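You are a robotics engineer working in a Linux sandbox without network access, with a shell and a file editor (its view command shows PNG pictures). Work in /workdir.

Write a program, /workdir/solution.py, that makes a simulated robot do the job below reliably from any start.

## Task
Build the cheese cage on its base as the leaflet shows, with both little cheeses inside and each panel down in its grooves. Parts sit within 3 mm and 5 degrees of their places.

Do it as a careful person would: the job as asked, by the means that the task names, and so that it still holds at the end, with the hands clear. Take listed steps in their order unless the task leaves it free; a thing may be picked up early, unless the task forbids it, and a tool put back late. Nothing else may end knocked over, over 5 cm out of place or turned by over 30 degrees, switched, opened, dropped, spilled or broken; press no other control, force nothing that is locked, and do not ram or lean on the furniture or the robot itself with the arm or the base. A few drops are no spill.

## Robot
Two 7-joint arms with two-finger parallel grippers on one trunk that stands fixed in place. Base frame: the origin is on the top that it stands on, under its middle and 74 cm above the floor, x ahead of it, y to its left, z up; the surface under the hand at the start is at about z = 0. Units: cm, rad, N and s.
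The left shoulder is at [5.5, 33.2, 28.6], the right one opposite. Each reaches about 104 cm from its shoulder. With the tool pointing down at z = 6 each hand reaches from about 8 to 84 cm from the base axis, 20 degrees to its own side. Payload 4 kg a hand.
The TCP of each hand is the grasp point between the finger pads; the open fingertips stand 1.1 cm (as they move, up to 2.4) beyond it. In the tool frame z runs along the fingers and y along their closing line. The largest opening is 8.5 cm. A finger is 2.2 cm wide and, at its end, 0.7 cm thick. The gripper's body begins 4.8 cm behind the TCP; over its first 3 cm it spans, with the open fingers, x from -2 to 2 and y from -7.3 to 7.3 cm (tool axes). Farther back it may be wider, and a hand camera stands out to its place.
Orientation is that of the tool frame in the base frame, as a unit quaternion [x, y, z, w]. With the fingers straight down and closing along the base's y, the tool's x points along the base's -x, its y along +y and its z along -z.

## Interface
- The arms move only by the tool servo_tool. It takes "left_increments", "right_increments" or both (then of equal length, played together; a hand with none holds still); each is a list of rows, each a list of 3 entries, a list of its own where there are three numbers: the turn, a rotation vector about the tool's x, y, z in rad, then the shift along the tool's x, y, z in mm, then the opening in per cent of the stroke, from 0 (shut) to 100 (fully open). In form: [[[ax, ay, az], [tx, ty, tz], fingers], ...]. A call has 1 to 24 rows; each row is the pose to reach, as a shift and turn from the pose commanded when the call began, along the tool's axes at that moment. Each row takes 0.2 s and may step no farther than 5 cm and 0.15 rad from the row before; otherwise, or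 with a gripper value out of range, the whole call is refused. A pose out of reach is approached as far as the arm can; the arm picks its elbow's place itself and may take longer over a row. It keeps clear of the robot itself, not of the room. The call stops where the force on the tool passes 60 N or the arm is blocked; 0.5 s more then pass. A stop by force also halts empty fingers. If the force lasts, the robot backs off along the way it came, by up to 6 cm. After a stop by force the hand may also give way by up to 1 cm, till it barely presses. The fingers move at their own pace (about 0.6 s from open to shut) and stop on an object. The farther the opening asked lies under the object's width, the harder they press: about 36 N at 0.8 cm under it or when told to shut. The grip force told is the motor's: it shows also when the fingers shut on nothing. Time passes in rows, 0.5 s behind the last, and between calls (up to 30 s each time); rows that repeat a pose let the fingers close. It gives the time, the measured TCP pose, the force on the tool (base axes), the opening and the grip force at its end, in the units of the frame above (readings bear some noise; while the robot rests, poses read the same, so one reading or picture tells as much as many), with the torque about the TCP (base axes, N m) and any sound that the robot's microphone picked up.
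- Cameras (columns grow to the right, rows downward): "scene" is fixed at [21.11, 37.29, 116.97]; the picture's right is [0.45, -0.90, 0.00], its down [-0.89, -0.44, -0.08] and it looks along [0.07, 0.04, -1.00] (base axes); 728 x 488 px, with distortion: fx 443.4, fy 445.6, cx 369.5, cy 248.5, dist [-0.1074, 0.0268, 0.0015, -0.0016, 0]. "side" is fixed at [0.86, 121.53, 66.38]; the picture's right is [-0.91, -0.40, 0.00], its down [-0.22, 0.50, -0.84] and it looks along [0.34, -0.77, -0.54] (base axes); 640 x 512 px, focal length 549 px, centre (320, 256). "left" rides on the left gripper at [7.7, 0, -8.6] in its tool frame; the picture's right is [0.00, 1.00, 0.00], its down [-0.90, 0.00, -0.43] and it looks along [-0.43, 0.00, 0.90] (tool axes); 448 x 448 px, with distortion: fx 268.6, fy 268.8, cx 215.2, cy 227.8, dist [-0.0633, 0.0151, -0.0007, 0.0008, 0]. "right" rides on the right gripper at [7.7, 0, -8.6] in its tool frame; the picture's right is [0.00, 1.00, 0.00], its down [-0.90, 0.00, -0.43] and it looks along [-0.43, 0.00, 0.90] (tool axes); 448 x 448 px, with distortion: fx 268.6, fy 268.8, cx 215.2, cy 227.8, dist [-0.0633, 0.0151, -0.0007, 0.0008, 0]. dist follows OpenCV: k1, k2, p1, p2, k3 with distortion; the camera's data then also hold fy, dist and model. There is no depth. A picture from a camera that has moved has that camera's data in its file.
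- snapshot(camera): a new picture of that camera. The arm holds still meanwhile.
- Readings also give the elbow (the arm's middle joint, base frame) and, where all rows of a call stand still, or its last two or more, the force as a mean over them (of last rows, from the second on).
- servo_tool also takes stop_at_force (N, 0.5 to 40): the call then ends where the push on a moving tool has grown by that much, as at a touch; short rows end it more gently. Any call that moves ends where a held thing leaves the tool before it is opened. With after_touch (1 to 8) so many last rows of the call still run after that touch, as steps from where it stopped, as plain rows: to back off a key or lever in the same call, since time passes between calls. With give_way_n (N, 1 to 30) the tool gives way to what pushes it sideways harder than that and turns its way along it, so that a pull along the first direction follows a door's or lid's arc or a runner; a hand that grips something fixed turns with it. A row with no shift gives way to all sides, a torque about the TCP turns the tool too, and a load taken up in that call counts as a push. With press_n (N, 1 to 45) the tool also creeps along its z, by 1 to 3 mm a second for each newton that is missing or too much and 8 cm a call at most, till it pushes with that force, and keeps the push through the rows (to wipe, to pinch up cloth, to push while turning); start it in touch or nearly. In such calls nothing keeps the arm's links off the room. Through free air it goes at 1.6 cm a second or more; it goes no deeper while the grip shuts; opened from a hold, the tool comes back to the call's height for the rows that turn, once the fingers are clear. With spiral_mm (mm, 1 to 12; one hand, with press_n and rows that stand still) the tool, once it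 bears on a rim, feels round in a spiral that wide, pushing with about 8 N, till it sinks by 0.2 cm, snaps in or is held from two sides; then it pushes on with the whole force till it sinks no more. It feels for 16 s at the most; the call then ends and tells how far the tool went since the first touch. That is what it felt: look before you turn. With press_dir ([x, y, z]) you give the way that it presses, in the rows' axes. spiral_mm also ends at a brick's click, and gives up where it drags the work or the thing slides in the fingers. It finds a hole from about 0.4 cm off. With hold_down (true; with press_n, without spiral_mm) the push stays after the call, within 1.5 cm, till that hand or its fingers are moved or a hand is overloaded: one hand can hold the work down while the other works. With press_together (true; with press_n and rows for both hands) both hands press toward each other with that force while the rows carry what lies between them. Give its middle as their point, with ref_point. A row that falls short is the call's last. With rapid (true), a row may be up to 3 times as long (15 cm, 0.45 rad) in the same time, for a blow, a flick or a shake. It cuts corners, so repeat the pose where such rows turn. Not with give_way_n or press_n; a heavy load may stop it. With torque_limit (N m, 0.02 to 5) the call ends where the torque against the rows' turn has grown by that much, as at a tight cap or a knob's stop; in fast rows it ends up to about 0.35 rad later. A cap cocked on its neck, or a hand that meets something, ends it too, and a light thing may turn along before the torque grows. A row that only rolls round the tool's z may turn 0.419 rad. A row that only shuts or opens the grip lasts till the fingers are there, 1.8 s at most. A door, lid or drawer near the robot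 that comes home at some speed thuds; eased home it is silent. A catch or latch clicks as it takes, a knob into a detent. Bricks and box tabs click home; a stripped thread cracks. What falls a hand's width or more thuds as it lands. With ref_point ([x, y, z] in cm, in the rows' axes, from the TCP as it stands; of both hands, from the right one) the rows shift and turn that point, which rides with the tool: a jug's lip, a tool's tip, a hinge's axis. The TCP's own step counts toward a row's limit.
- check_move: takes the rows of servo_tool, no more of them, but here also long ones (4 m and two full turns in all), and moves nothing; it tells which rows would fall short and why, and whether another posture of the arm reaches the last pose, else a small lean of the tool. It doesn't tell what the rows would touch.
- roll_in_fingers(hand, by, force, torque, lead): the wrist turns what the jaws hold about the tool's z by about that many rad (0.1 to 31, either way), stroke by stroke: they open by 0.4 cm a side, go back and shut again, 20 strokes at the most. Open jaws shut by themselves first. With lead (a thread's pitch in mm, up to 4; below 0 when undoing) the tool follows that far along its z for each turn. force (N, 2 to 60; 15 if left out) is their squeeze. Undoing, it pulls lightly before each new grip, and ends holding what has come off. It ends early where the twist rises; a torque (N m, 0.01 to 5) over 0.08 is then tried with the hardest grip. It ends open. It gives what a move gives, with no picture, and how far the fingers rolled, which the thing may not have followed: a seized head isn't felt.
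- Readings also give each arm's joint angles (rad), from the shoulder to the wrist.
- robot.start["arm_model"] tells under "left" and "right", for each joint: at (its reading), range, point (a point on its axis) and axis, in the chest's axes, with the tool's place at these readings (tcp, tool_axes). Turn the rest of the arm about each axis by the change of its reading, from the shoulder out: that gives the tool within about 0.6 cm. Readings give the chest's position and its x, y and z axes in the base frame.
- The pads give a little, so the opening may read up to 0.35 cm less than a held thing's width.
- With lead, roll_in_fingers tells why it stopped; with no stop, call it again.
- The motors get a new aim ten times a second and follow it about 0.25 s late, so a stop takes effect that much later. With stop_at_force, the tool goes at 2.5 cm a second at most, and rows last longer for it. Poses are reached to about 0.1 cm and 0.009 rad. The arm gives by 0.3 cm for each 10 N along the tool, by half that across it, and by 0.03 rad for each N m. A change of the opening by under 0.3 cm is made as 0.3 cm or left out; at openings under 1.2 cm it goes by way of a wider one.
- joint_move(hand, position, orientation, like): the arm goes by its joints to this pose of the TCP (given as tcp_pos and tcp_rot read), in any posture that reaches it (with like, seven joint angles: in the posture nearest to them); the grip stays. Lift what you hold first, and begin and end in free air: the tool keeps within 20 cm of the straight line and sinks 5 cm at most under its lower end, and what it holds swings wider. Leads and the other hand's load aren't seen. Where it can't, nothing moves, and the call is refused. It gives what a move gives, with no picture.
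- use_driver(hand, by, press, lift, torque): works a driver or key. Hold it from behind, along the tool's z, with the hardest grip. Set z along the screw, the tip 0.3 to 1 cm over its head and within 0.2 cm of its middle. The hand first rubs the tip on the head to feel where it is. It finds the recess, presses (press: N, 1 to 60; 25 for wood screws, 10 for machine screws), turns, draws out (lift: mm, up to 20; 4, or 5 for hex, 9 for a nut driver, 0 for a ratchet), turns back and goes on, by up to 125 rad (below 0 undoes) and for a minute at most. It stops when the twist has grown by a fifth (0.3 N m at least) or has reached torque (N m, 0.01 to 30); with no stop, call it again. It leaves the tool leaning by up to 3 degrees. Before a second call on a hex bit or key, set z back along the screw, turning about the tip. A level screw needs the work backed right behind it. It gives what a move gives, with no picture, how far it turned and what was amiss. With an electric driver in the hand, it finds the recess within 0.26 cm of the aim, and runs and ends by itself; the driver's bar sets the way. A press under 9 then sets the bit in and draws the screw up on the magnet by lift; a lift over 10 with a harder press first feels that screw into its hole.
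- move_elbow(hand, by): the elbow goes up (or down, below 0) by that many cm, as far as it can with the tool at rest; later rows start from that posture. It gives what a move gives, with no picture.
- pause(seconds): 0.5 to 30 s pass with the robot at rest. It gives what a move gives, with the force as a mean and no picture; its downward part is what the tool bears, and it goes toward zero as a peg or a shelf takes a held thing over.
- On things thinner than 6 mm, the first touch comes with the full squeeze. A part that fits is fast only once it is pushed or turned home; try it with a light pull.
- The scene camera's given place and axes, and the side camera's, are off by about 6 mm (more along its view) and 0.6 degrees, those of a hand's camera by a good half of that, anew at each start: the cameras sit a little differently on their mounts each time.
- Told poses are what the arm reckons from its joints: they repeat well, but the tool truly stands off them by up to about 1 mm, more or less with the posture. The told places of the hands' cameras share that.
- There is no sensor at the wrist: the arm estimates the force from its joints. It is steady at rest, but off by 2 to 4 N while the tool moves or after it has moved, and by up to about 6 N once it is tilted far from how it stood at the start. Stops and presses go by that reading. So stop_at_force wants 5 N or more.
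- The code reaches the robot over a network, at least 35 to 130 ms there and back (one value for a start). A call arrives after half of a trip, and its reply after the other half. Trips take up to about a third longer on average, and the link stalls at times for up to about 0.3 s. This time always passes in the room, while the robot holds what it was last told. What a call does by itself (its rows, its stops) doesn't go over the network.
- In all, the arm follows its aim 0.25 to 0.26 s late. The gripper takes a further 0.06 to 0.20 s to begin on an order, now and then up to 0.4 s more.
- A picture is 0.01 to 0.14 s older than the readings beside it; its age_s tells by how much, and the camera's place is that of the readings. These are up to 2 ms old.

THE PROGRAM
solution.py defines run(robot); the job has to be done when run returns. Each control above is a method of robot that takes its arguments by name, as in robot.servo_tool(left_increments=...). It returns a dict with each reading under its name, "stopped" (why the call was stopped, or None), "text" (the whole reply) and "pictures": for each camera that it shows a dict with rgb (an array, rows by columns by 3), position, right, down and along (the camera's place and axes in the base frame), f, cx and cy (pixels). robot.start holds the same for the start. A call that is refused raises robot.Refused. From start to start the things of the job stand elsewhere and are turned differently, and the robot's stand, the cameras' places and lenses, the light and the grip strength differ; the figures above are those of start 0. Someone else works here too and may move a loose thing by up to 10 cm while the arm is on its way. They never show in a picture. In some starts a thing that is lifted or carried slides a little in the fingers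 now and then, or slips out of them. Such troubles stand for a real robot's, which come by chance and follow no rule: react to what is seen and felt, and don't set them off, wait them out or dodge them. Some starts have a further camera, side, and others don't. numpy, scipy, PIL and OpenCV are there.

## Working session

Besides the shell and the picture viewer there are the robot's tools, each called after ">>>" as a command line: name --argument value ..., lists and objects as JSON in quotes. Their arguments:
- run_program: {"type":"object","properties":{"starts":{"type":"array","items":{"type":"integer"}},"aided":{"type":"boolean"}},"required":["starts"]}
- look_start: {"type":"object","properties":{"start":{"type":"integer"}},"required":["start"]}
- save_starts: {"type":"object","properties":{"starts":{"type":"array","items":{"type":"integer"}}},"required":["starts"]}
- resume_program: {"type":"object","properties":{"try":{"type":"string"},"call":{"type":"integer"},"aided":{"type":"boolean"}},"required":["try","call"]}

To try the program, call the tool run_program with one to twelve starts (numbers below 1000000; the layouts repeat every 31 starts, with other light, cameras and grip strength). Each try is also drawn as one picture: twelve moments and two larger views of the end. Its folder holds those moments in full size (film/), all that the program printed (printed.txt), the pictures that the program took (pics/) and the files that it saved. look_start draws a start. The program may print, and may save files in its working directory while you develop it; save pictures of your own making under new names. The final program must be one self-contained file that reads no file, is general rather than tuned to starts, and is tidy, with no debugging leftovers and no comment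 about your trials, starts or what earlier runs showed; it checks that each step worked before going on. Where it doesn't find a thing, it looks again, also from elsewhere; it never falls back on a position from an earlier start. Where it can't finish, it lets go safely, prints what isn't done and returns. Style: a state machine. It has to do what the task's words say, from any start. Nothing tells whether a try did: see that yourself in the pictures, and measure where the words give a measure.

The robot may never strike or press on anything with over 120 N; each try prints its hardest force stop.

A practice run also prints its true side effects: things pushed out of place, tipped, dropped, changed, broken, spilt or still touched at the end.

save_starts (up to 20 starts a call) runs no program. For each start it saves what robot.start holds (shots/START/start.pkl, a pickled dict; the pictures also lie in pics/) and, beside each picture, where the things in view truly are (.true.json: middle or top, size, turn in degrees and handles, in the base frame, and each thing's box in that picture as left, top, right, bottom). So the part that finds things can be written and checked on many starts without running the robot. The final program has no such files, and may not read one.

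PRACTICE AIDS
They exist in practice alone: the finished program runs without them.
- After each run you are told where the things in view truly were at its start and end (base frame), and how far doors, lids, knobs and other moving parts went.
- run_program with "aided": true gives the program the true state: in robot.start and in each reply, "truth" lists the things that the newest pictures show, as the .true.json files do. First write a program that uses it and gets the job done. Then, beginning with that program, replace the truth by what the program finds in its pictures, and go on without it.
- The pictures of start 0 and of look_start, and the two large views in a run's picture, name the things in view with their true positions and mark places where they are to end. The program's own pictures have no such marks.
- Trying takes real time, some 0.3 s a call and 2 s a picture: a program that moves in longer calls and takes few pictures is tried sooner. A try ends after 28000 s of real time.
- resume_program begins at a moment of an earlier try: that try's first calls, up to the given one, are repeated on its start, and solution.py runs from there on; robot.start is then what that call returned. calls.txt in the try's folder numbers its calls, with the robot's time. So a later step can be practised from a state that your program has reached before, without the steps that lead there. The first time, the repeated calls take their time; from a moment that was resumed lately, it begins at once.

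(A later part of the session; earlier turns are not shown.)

View /workdir/runs/041_start304/film.png

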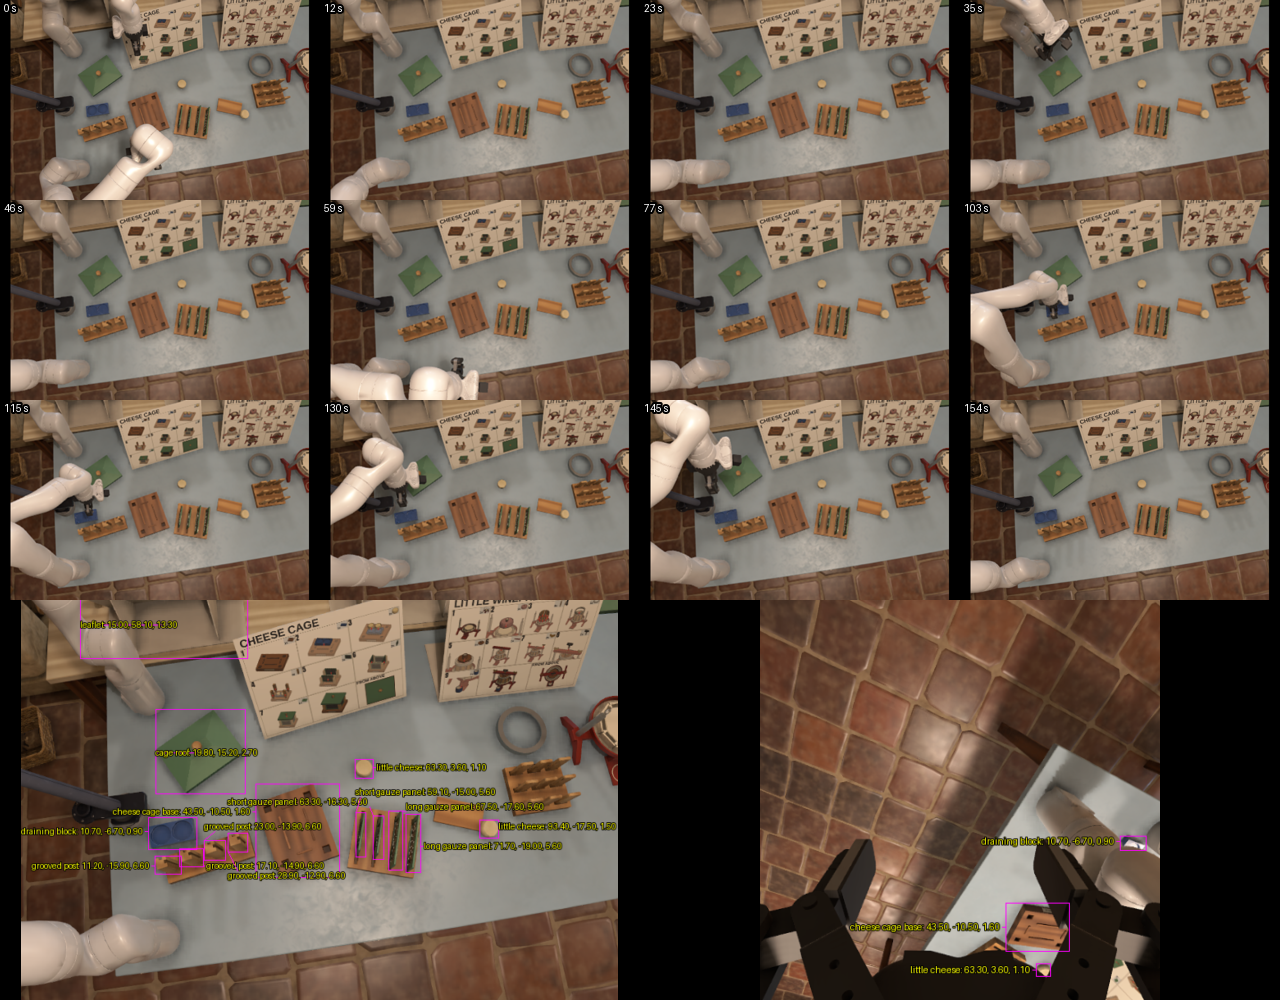

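```bash
cd /workdir/w; cat src/60_hand.py; cat src/30_arm.py
```

```text
# ----------------------------------------------------------------------------- moving


class Trouble(Exception):
    """A step did not go as planned."""


def listed(vector):
    return [float(value) for value in vector]


class Hand:
    """One arm with its gripper and camera."""

    def __init__(self, robot, side, room):
        self.robot, self.side, self.room = robot, side, room
        self.chain = Chain(robot.start["arm_model"][side], robot.start["chest position"])
        self.read(robot.start)
        self.aim, self.opening = self.pose, self.width
        self.lens = robot.start["pictures"][side]
        self.mount = Mount(inverse(self.pose) @ told_pose(self.lens))

    @property
    def load(self):
        return next((thing for thing in self.room.things if thing.carrier is self), None)

    def read(self, reply):
        self.pose = shift(reply[f"{self.side}_tcp_pos"])
        self.pose[:3, :3] = Rotation.from_quat(reply[f"{self.side}_tcp_rot"]).as_matrix()
        self.angles = np.array(reply[f"{self.side}_joint angles"])
        self.width = float(np.clip(reply[f"{self.side}_width"], 0, OPEN))
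        self.stopped = reply["stopped"]

    def gripper(self, pose):
        return Thing("gripper", hand_shape(round(self.width, 1)), pose)

    def look(self):
        picture = self.robot.snapshot(camera=self.side)["pictures"][self.side]
        robot = np.vstack([self.room.robot_balls(self), self.chain.column])
        return View(picture, self.pose, self.mount, [self.gripper(self.pose), Balls(robot)])

    def balls(self):
        """Balls that cover the arm and the gripper as they stand."""
        *links, tool = self.chain.balls(self.angles)
        return np.vstack(links + [carry_balls(tool, hand_balls(self.width))])

    def follow(self, poses, **options):
        """Moves the tool through the poses, one row each. Tells whether it got to the end."""
        fingers = 100 * self.opening / OPEN
        for first in range(0, len(poses), 24):
            batch = poses[first:first + 24]
            steps = [unscrew(inverse(self.aim) @ pose) for pose in batch]
            rows = [[listed(step[3:]), listed(10 * step[:3]), fingers] for step in steps]
            self.read(self.robot.servo_tool(**{f"{self.side}_increments": rows}, **options))
            off = unscrew(inverse(self.pose) @ batch[-1])
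            if self.stopped or length(off[:3]) > 0.8 or length(off[3:]) > 0.06:
                self.aim = self.pose
                return False
            self.aim = batch[-1]
        return True

    def line(self, goal, step=3.0):
        """Poses along the straight way to the goal."""
        motion = unscrew(inverse(self.aim) @ goal)
        count = max(1, math.ceil(length(motion[:3]) / step), math.ceil(length(motion[3:]) / 0.1))
        return [self.aim @ screw(motion * (k + 1) / count) for k in range(count)]

    def slide(self, goal, step=3.0, **options):
        return self.follow(self.line(goal, step), **options)

    def set_fingers(self, opening):
        self.opening = opening
        self.follow([self.aim, self.aim])

    def swing(self, angles, halvings=3):
        """Goes to a posture by the joints; in shorter legs if the robot refuses."""
        goal = self.chain.forward(angles)[2]
        try:
            self.read(self.robot.joint_move(
                hand=self.side, position=listed(goal[:3, 3]),
                orientation=listed(Rotation.from_matrix(goal[:3, :3]).as_quat()), like=listed(angles)))
        except self.robot.Refused as refusal:
            if not halvings:
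                raise Trouble(f"the {self.side} arm can't get there: {refusal}") from None
            self.swing((self.angles + angles) / 2, halvings - 1)
            self.swing(angles, halvings - 1)
        self.aim = self.pose if self.stopped else goal
        if self.stopped:
            raise Trouble(f"the {self.side} arm {self.stopped}")

    def travel(self, angles):
        """Goes to a posture along a way that is clear."""
        postures, _ = self.room.route(self, angles)
        if not postures:
            raise Trouble(f"the {self.side} arm has no clear way")
        for posture in postures:
            self.swing(posture)


class Room:
    """All that is known to stand about, and the planning of moves that keep clear of it."""

    def __init__(self, robot):
        self.robot, self.things, self.scene_mount = robot, [], Mount(told_pose(robot.start["pictures"]["scene"]))
        self.hands = [Hand(robot, side, self) for side in ("left", "right")]
        self.clutter = Relief(np.zeros(FIELD.shape[:2]))
        self.unseen = Relief(np.full(FIELD.shape[:2], TALLEST))

    def overview(self):
        picture = self.robot.snapshot(camera="scene")["pictures"]["scene"]
        robot = np.vstack([MAST] + [np.vstack([hand.chain.column, hand.balls()]) for hand in self.hands])
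        return View(picture, np.eye(4), self.scene_mount, [Balls(robot)])

    def note_clutter(self, chart):
        """Takes from the chart what stands on the table besides the known things, and where the table ends."""
        known = covered(self.things, 2.5) | (np.min([length(FIELD - foot[:2]) for foot in self.feet()], axis=0) < 9)
        self.clutter = Relief(chart.heights(chart.table & ~known))
        self.unseen = Relief(TALLEST * ~(chart.table | known))

    def space(self, points, ignore=()):
        """Each point's distance from the things, the clutter and the table's edge; and the same with the robot."""
        balls = np.insert(points, 3, 0, axis=-1)
        gaps = np.min([self.clutter.gaps(balls), self.unseen.gaps(balls)]
                      + [thing.distance(points) for thing in self.things if thing not in ignore], axis=0)
        return gaps, np.min([gaps] + [length(points - foot) - 14 for foot in self.feet()], axis=0)

    def free_spots(self, near, count=3):
        """Spots on the table with room round them, not far from that point."""
        spots = field_at(1)[::4, ::4].reshape(-1, 3)
        _, room = self.space(spots)
        merits = room.clip(0, 13) - 0.06 * length(spots - near)
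        for _ in range(count):
            best = merits.argmax()
            if room[best] > 7:
                yield spots[best] * (1, 1, 0)
            merits[length(spots - spots[best]) < 18] = -np.inf

    def ways_out(self, part):
        """Shifts along the table that give a part more room and take it against nothing, the best first."""
        shifts = move(turn(Z, ALL_ROUND), np.outer((4, 7, 10), X)).reshape(-1, 1, 3)
        swept = move(part.pose, part.shape.points[::3]) + np.linspace(0, 1, 8)[:, None, None, None] * shifts
        gaps, room = (values.min(-1) for values in self.space(swept, [part]))
        gains = room[-1].clip(max=8) - room[0] - 0.1 * length(shifts[:, 0])
        free = (gaps > gaps[0].clip(max=0.5) - 0.3).all(0)
        return [shifts[k, 0] for k in np.argsort(-gains) if free[k] and gains[k] > 0.5]

    def feet(self):
        return [np.zeros(3)] + [hand.chain.shoulder * (1, 1, 0) for hand in self.hands]

    def gaps(self, balls, ignore=()):
        """Each ball's distance from the table and from the things that no hand holds."""
        gaps = np.minimum(balls[..., 2] - balls[..., 3], 5.0)
        for thing in self.things:
            if thing.carrier in self.hands or thing in ignore:
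                continue
            near = length(balls[..., :3] - thing.middle) - balls[..., 3] < thing.shape.radius + 3
            near &= balls[..., 2] - balls[..., 3] < move(thing.pose, thing.shape.corners)[:, 2].max() + 3
            if near.any():
                gaps[near] = np.minimum(gaps[near], thing.distance(balls[near][:, :3]) - balls[near][:, 3])
        return gaps

    def robot_balls(self, hand, aside=False):
        """The mast and the other arm; only its column if that arm may be moved aside."""
        other = self.other(hand)
        return np.vstack([MAST, other.chain.column] + ([] if aside else [other.balls()]))

    def other(self, hand):
        return self.hands[hand is self.hands[0]]

    def arm_gaps(self, hand, angles, tool_balls, aside=False):
        """The least gaps that postures leave: to the robot (and, for the links, to the things),
        to the clutter, and to what lies beyond the table."""
        upper, fore, wrist, tool = hand.chain.balls(angles)
        tool_balls = carry_balls(tool, tool_balls)
        links = np.concatenate([upper, fore, wrist], -2)
        far_end, all_balls = np.concatenate([wrist, tool_balls], -2), np.concatenate([links, tool_balls], -2)
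        known = np.min([self.gaps(links).min(-1), ball_gap(far_end, hand.chain.column), ball_gap(tool_balls, upper),
                        ball_gap(all_balls, self.robot_balls(hand, aside))], axis=0)
        return np.stack([known, self.clutter.gaps(all_balls).min(-1), self.unseen.gaps(all_balls).min(-1)], -1)

    def crowding(self, poses, balls, ignore=()):
        """The cost of the tool's nearness to things, for each of the poses; inf where it would touch."""
        placed = carry_balls(poses, balls)
        gaps = np.min([self.gaps(placed, ignore)]
                      + [length(placed[..., :2] - foot[:2]) - balls[:, 3] - 5.9 for foot in self.feet()], axis=0)
        cost = (np.maximum(np.minimum(0.6 + 0.6 * balls[:, 3], 2.5) - gaps, 0) ** 2).sum(-1)
        return np.where((gaps > 0.25 * balls[:, 3] - 0.12).all(-1), 0.3 * cost, np.inf)

    def postures(self, hand, runs, width=OPEN, aside=False):
        """The best postures for runs of poses that are gone through in one go, and their costs."""
        angles = np.swapaxes(hand.chain.solve(runs), 1, 2)
        cost = hand.chain.strain(angles).max(-1)
        cost[np.abs(np.diff(angles, axis=2)).max((2, 3), initial=0) > 1.2] = np.inf
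        balls = hand_balls(width)
        balls = balls[balls[:, 3] > 1]
        order = np.argsort(cost, axis=1)
        rows = np.arange(len(runs))
        best, best_cost = order[:, 0].copy(), np.full(len(runs), np.inf)
        for twist in order.T:
            todo = rows[cost[rows, twist] < best_cost]
            for part in np.array_split(todo, 1 + len(todo) // 200) if len(todo) else ():
                gaps = self.arm_gaps(hand, angles[part, twist[part]], balls, aside).min(1)
                nearness = np.maximum((3.5, 2.5, 0) - gaps, 0) ** (2, 2, 1) @ (0.4, 0.25, 0.08)
                total = np.where(gaps[:, 0] > 1, cost[part, twist[part]] + nearness, np.inf)
                better = total < best_cost[part]
                best[part[better]], best_cost[part[better]] = twist[part[better]], total[better]
        return angles[rows, best], best_cost

    def tool_balls(self, hand):
        balls, load = hand_balls(hand.width), hand.load
        return balls if load is None else np.vstack([balls, carry_balls(load.local, load_balls(load.shape))])

    def route(self, hand, goal):
        """Postures between which the joints can move straight, raised only as far as is needed, and their cost."""
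        start, balls = hand.angles, self.tool_balls(hand)

        def gaps(angles):
            least = self.arm_gaps(hand, angles, balls)
            least[:, 0] = np.minimum(least[:, 0], self.gaps(carry_balls(hand.chain.forward(angles)[2], balls)).min(-1))
            return least

        def raised(share, lift):
            angles = start + share * (goal - start)
            return angles + lift * (tucked(angles[0], angles[6]) - angles)

        def between(a, b):
            return np.linspace(a, b, 3 + int(np.abs(b - a).max() / 0.06))

        ends = gaps(np.array([start, goal]))
        ways = [[]] + [[raised(share, lift) for share in shares] for lift in (0.12, 0.25, 0.4, 0.6, 0.8, 1)
                       for shares in ((0.5,), (0.2,), (0.8,), (0,), (1,), (0.15, 0.85), (0, 1))]
        best, best_cost = [], np.inf
        for way in ways:
            stops = [start] + way + [goal]
            path = np.vstack([between(a, b) for a, b in zip(stops, stops[1:])])
            from_ends = np.abs(path[:, None] - [start, goal]).max(-1)
            wanted, left = np.minimum(2.2, (ends - 0.3 + 3 * from_ends[..., None]).min(1)), gaps(path)
            cost = np.maximum(wanted - left, 0).max(0) @ (2, 1, 0.3)
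            if (left[:, 0] >= np.minimum(wanted[:, 0], 0.7)).all() and cost < best_cost - 0.1:
                best, best_cost = stops, cost
                if cost < 0.1:
                    break
        return [leg for a, b in zip(best, best[1:]) for leg in self.legs(hand, a, b)], best_cost

    def legs(self, hand, start, goal):
        """Halves a joint move until the tool stays near the straight line and hardly sinks."""
        places = hand.chain.forward(np.linspace(start, goal, 11))[2][:, :3, 3]
        stray = length(places - np.linspace(places[0], places[-1], 11)).max()
        if stray < 12 and places[:, 2].min() > min(places[0, 2], places[-1, 2]) - 3:
            return [goal]
        middle = (start + goal) / 2
        return self.legs(hand, start, middle) + self.legs(hand, middle, goal)

    def viewpoint(self, hand, subjects, poses, costs=0.0):
        """The posture, for one of the poses, that shows the subjects well and is easy to get to; or None."""
        angles, cost = self.postures(hand, poses[:, None], hand.width)
        angles, eyes = angles[:, 0], (poses @ hand.mount.local)[:, :3, 3]
        cost = cost + costs + self.crowding(poses, self.tool_balls(hand) + (0, 0, 0, 1.2))
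        cost += 0.25 * np.abs(angles - hand.angles).max(-1)
        cost += 1.2 * np.maximum(-self.clutter.gaps(rod_balls(eyes, subjects[-1].middle, 3, 16)[:, :13]).min(-1), 0)
        points = np.vstack([move(thing.pose, thing.shape.points) for thing in subjects])
        points = points[points[:, 2] > 0.2]
        points = points[::1 + len(points) // 150]
        resting = [thing for thing in self.things if thing.carrier not in self.hands]
        best, best_cost = None, np.inf
        for k in np.argsort(cost)[:80]:
            if cost[k] >= best_cost:
                break
            blockers = [hand.gripper(poses[k]), Balls(self.robot_balls(hand))]
            if hand.load:
                blockers.append(Thing("load", hand.load.shape, poses[k] @ hand.load.local))
            sight = Sight(hand.lens, poses[k], hand.mount, blockers)
            in_front = np.all([thing.hit(sight.eye, points, -0.02) > 0.9995 for thing in subjects], axis=0)
            total = cost[k] + 8 * (1 - sight.shows(points[in_front], resting, border=12).mean())
            if total < best_cost:
                total += self.route(hand, angles[k])[1]
            if total < best_cost:
                best, best_cost = angles[k], total
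        log("  viewpoint", best_cost)
        return best


def tucked(azimuth, roll):
    """The posture with the upper arm upright and the tool held high, pointing down."""
    return np.array([azimuth, 0, 0, 1.45, 0, math.pi - 1.45, roll])


def facing(hand, target, yaws, pitches, distances):
    """Tool poses from which the hand's camera looks at the target, for all of the choices given."""
    yaw, pitch, distance = (grid.ravel() for grid in np.meshgrid(yaws, pitches, distances))
    camera = hand.mount.local
    aimed = camera[:3, 3] + np.outer(distance, unit(camera[:3, 2] - 0.16 * camera[:3, 1]))
    return shift(target) @ turn(Z, yaw) @ POINT_DOWN @ turn(Y, pitch) @ shift(-aimed)


# ----------------------------------------------------------------------------- the arms

OPEN = 8.5
POINT_DOWN = turn(Y, math.pi)
TWISTS = np.array([0, 0.45, -0.45, 0.9, -0.9, 1.4, -1.4])


def tip_reach(width):
    """How far the fingertips stand beyond the TCP; they swing on links of 5.7 cm."""
    return 2.4 - 5.7 + math.sqrt(5.7 ** 2 - (width / 2 - 0.55) ** 2)


@functools.lru_cache
def hand_shape(width):
    """What the gripper hides from its own camera."""
    h, tip = width / 2, tip_reach(width)
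    solids = [Solid(*box(2.1, 3.8, -9, -5.9))]
    for side in (1, -1):
        def slab(half_x, *plan):
            return Solid([(x, side * y, z) for x in (half_x, -half_x) for y, z in plan])
        solids.append(slab(1.1, (h + 0.1, tip - 0.1), (h + 0.7, tip - 0.1), (h + 1.1, tip - 1.2),
                           (h + 1.5, tip - 4.4), (h + 0.1, tip - 4.4)))
        solids.append(slab(1.9, (h + 0.2, tip - 4.6), (h + 2.6, tip - 4.8), (7, -7), (7, -8.5),
                           (0.6, -8.5), (0.6, -6.5)))
    return Shape(None, solids, outline(rectangle(1, 1, -5)))


def open_jaws_shape():
    """The edges of the pads, the links and the palm that the hand's own camera sees."""
    edges = np.array([[(1.1, 4.87, 0.79), (1.1, 4.42, 0.79)], [(1.1, 4.87, -2.6), (1.1, 4.42, -2.6)],
                      [(1.1, 4.91, -0.25), (1.1, 4.91, -2.5)], [(0.6, 4.26, 1.135), (-0.5, 4.26, 1.135)],
                      [(-1.085, 4.26, 0.6), (-1.085, 4.26, -2.4)], [(1.68, 2.84, -4.98), (1.7, 2.0, -5.96)],
                      [(1.005, 1.25, -4.795), (1.005, 0.8, -4.795)], [(1.01, 0.6, -4.85), (1.02, 0.1, -4.99)]])
    return Shape(None, [Solid(*box(1, 1, -8, -7))], np.vstack([edges, edges * (1, -1, 1)]), step=0.08)


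def hand_balls(width):
    """Balls (x, y, z, radius) in the tool frame that cover the gripper and its camera."""
    h, tip = width / 2, tip_reach(width)
    balls = [(0, 0, -10.5, 4.2), (0, 0, -14.5, 4.6), (8, 0, -10.3, 3.2), (6, 0, -14, 3.6)]
    for side in (1, -1):
        balls += [(x, side * (h + 0.35), tip - 0.45, 0.45) for x in (-0.7, 0, 0.7)]
        balls += [(x, side * (h + 0.75), tip - 1.7, 0.75) for x in (-0.45, 0.45)]
        balls += [(0, side * (h + 1.2), tip - 3.4, 1.2), (0, side * (h + 1.7), tip - 5.3, 1.8),
                  (0, side * 5.2, -6.8, 2.1), (0, side * 1.9, -7.4, 2.7)]
    return np.array(balls)


def rod_balls(start, end, radius, count):
    """Balls along a rod (or along each of an array of rods)."""
    along = np.linspace(0, 1, count)[:, None]
    middles = np.asarray(start, float)[..., None, :] * (1 - along) + np.asarray(end, float)[..., None, :] * along
    return np.concatenate([middles, np.full(middles.shape[:-1] + (1,), radius)], -1)


@functools.lru_cache
def load_balls(shape):
    """Small balls that fill a part."""
    low, high = shape.corners.min(0) + 0.25, shape.corners.max(0) - 0.25
    grid = np.array(list(itertools.product(
        *(np.linspace(a, b, max(2, math.ceil((b - a) / 2.2) + 1)) for a, b in zip(low, high)))))
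    inside = np.min([solid.distance(grid) for solid in shape.solids], axis=0) < 0.4
    return np.c_[grid[inside], np.full(inside.sum(), 0.3)]


def carry_balls(pose, balls):
    middles = move(pose, balls[:, :3])
    return np.concatenate([middles, np.broadcast_to(balls[:, 3:], middles.shape[:-1] + (1,))], -1)


def ball_gap(moving, fixed):
    """The least gap between two sets of balls, for each set in an array of them."""
    gaps = length(moving[..., :, None, :3] - fixed[..., None, :, :3])
    return (gaps - moving[..., :, None, 3] - fixed[..., None, :, 3]).min((-1, -2))


class Balls:
    """Balls that hide what lies behind them."""

    def __init__(self, balls):
        self.middles, self.radii = balls[:, :3], balls[:, 3]

    def hit(self, eye, points, grow=0.0):
        along = unit(points - eye) @ (self.middles - eye).T
        through = (length(self.middles - eye) ** 2 - along ** 2 < (self.radii + grow) ** 2) & (along > 0)
        return np.where(through, along, np.inf).min(-1) / length(points - eye)


MAST = np.vstack([rod_balls((0, 0, 2), (0, 0, 9), 5.6, 3), rod_balls((4, 0, 11), (-10, 0, 11), 3.8, 4),
                  rod_balls((0, 0, 14), (-30, 0, 85), 4.0, 14)])


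class Chain:
    """One arm's kinematics. Stretched upright, its joints turn about z, y, z, y, z, y, z."""

    def __init__(self, model, chest):
        upright, points, axes = shift(chest), [], []
        for axis, point, angle in zip(np.array(model["axis"]), np.array(model["point"]), model["at"]):
            points.append(move(upright, point))
            axes.append(upright[:3, :3] @ axis)
            upright = upright @ shift(point) @ screw(np.r_[0, 0, 0, -angle * unit(axis)]) @ shift(-point)
        self.signs = np.sign(np.sum(axes, axis=1))
        self.limits = np.array(model["range"])
        self.shoulder = np.r_[points[0][:2], points[1][2]]
        self.upper = np.array([0, points[2][1] - points[0][1], points[3][2] - points[1][2]])
        self.fore = np.array([0, points[5][1] - points[2][1], points[5][2] - points[3][2]])
        self.hand = move(upright, np.array(model["tcp"]))[2] - points[5][2]
        self.column = rod_balls(self.shoulder * (1, 1, 0), self.shoulder + 1.5 * Z, 5.2, 7)

    def forward(self, angles):
        """The elbow, the wrist and the tool's pose."""
        q = np.moveaxis(angles * self.signs, -1, 0)
        elbow = shift(self.shoulder) @ turn(Z, q[0]) @ turn(Y, q[1]) @ shift(self.upper) @ turn(Z, q[2])
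        wrist = elbow @ turn(Y, q[3]) @ shift(self.fore)
        tool = wrist @ turn(Z, q[4]) @ turn(Y, q[5]) @ turn(Z, q[6] + math.pi) @ shift(self.hand * Z)
        return elbow[..., :3, 3], wrist[..., :3, 3], tool

    def solve(self, poses):
        """The elbow-up postures for the poses: one for each of TWISTS, the third joint's angle."""
        poses, q3 = poses[..., None, :, :], TWISTS
        wrist = poses[..., :3, 3] - self.hand * poses[..., :3, 2] - self.shoulder
        (_, out, upper), (_, back, fore) = self.upper, self.fore
        slack = (wrist ** 2).sum(-1) - upper ** 2 - fore ** 2 - out ** 2 - back ** 2
        q4 = 1.5
        for _ in range(3):
            skew = 2 * out * (back * np.cos(q3) + fore * np.sin(q4) * np.sin(q3))
            q4 = np.arccos(np.clip((slack - skew) / (2 * upper * fore), -1, 1))
        ahead = fore * np.sin(q4) * np.cos(q3) - back * np.sin(q3)
        aside = fore * np.sin(q4) * np.sin(q3) + back * np.cos(q3) + out
        radial = np.sqrt(np.maximum(wrist[..., 0] ** 2 + wrist[..., 1] ** 2 - aside ** 2, 0))
        q1 = np.arctan2(wrist[..., 1], wrist[..., 0]) - np.arctan2(aside, radial)
        q2 = np.arctan2(radial, wrist[..., 2]) - np.arctan2(ahead, upper + fore * np.cos(q4))
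        forearm = turn(Z, q1) @ turn(Y, q2) @ turn(Z, q3) @ turn(Y, q4)
        rest = np.swapaxes(forearm, -1, -2)[..., :3, :3] @ (poses @ turn(Z, math.pi))[..., :3, :3]
        q5 = np.arctan2(rest[..., 1, 2], rest[..., 0, 2])
        q5 = np.where(np.abs(q5) > 2.2, q5 - np.sign(q5) * math.pi, q5)
        rest = turn(Z, -q5)[..., :3, :3] @ rest
        q6, q7 = np.arctan2(rest[..., 0, 2], rest[..., 2, 2]), np.arctan2(rest[..., 1, 0], rest[..., 1, 1])
        angles = wrap(np.stack(np.broadcast_arrays(q1, q2, q3, q4, q5, q6, q7), -1)) * self.signs
        return np.where((radial > 5)[..., None], angles, np.inf * np.ones(7)).clip(-9, 9)

    def strain(self, angles):
        """How unfit postures are: 0 when easy, inf at a joint's limit or at full stretch."""
        room = np.minimum(angles - self.limits[:, 0], self.limits[:, 1] - angles)
        room[..., 3] = np.minimum(room[..., 3], angles[..., 3] - 0.3)
        cost = (np.maximum(0.3 - room, 0) ** 2).sum(-1) * 25 + 0.3 * angles[..., 2] ** 2
        cost += 0.3 * np.maximum(np.abs(angles[..., 4]) - 1.0, 0) + np.maximum(-angles[..., 1] - 0.25, 0) * 3
        return np.where(room.min(-1) > 0.06, cost, np.inf)

    def balls(self, angles):
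        """Balls that cover the upper arm, the forearm and the wrist, and the tool's pose."""
        elbow, wrist, tool = self.forward(angles)
        flange = tool[..., :3, 3] - 18.5 * tool[..., :3, 2]
        upper = rod_balls(0.7 * self.shoulder + 0.3 * elbow, elbow, 5.8, 6)
        return upper, rod_balls(elbow, wrist, 5.4, 6)[..., 1:, :], rod_balls(wrist, flange, 4.9, 3), tool
```

```bash
cd /workdir; ls; ls w w/src; wc -l w/src/*; cat runs/041*304*/printed.txt 2>/dev/null | head -40; ls runs | tail -15
```

```text
pics
runs
shots
solution.py
start0
w
w:
__pycache__
a.png
audit.py
b.png
bake.py
cases.py
cases2.py
cc.py
cheese.pkl
cheese2.pkl
chz.py
col.py
dev.py
dims.py
e.py
e1.py
e2.py
e3.py
ed.py
ends.py
exp1.py
exp2.py
exp3.py
exp4.py
exp5.py
exp6.py
exp_common.py
expc.py
final_v5.py
final_v6.py
fing.pkl
fing2.pkl
fing3.pkl
kin.py
lg.sh
lib0.py
lint.py
m0.png
m1.png
m2.png
m3.png
m4.png
mem.txt
mk.py
mkexp.py
mkfinal.py
mkx.py
mont.py
o1.txt
o2.txt
o_new.txt
o_old.txt
pp.py
rect.py
show.py
src
src_v1
src_v2
src_v3
src_v4
src_v5
src_v6
t1.py
t10.py
t11.py
t12.py
t13.py
t14.py
t15.py
t16.py
t17.py
t18.py
t19.py
t2.py
t20.py
t21.py
t22.py
t23.py
t24.py
t25.py
t26.py
t27.py
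t28.py
t29.py
t3.py
t30.py
t31.py
t32.py
t33.py
t34.py
t35.py
t36.py
t37.py
t38.py
t39.py
t4.py
t40.py
t41.py
t5.py
t50.py
t51.py
t52.py
t53.py
t54.py
t55.py
t56.py
t57.py
t58.py
t59.py
t6.py
t60.py
t61.py
t62.py
t7.py
t8.py
t9.py
tr.py
undef.py
vs.py
x1.py

w/src:
10_geometry.py
15_log.py
20_shapes.py
30_arm.py
40_vision.py
50_finding.py
60_hand.py
70_job.py
   213 w/src/10_geometry.py
    15 w/src/15_log.py
    76 w/src/20_shapes.py
   157 w/src/30_arm.py
   300 w/src/40_vision.py
   402 w/src/50_finding.py
   295 w/src/60_hand.py
   790 w/src/70_job.py
  2248 total
choose: there is no way to put a draining block in place
choose: there is no way to put a draining block in place
choose: there is no way to put a draining block in place
choose: there is no way to put a draining block in place
choose: there is no way to put a draining block in place
choose: there is no way to put a draining block in place
choose: there is no way to put a draining block in place
choose: there is no way to put a draining block in place
choose: there is no way to put a draining block in place
Not in place: draining block, cheese, cheese, post, post, post, post, long panel, long panel, short panel, short panel, roof.
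040_start253
040_start259
040_start270
040_start276
040_start283
041_start300
041_start301
041_start302
041_start303
041_start304
041_start305
041_start306
041_start307
041_start308
041_start309
```

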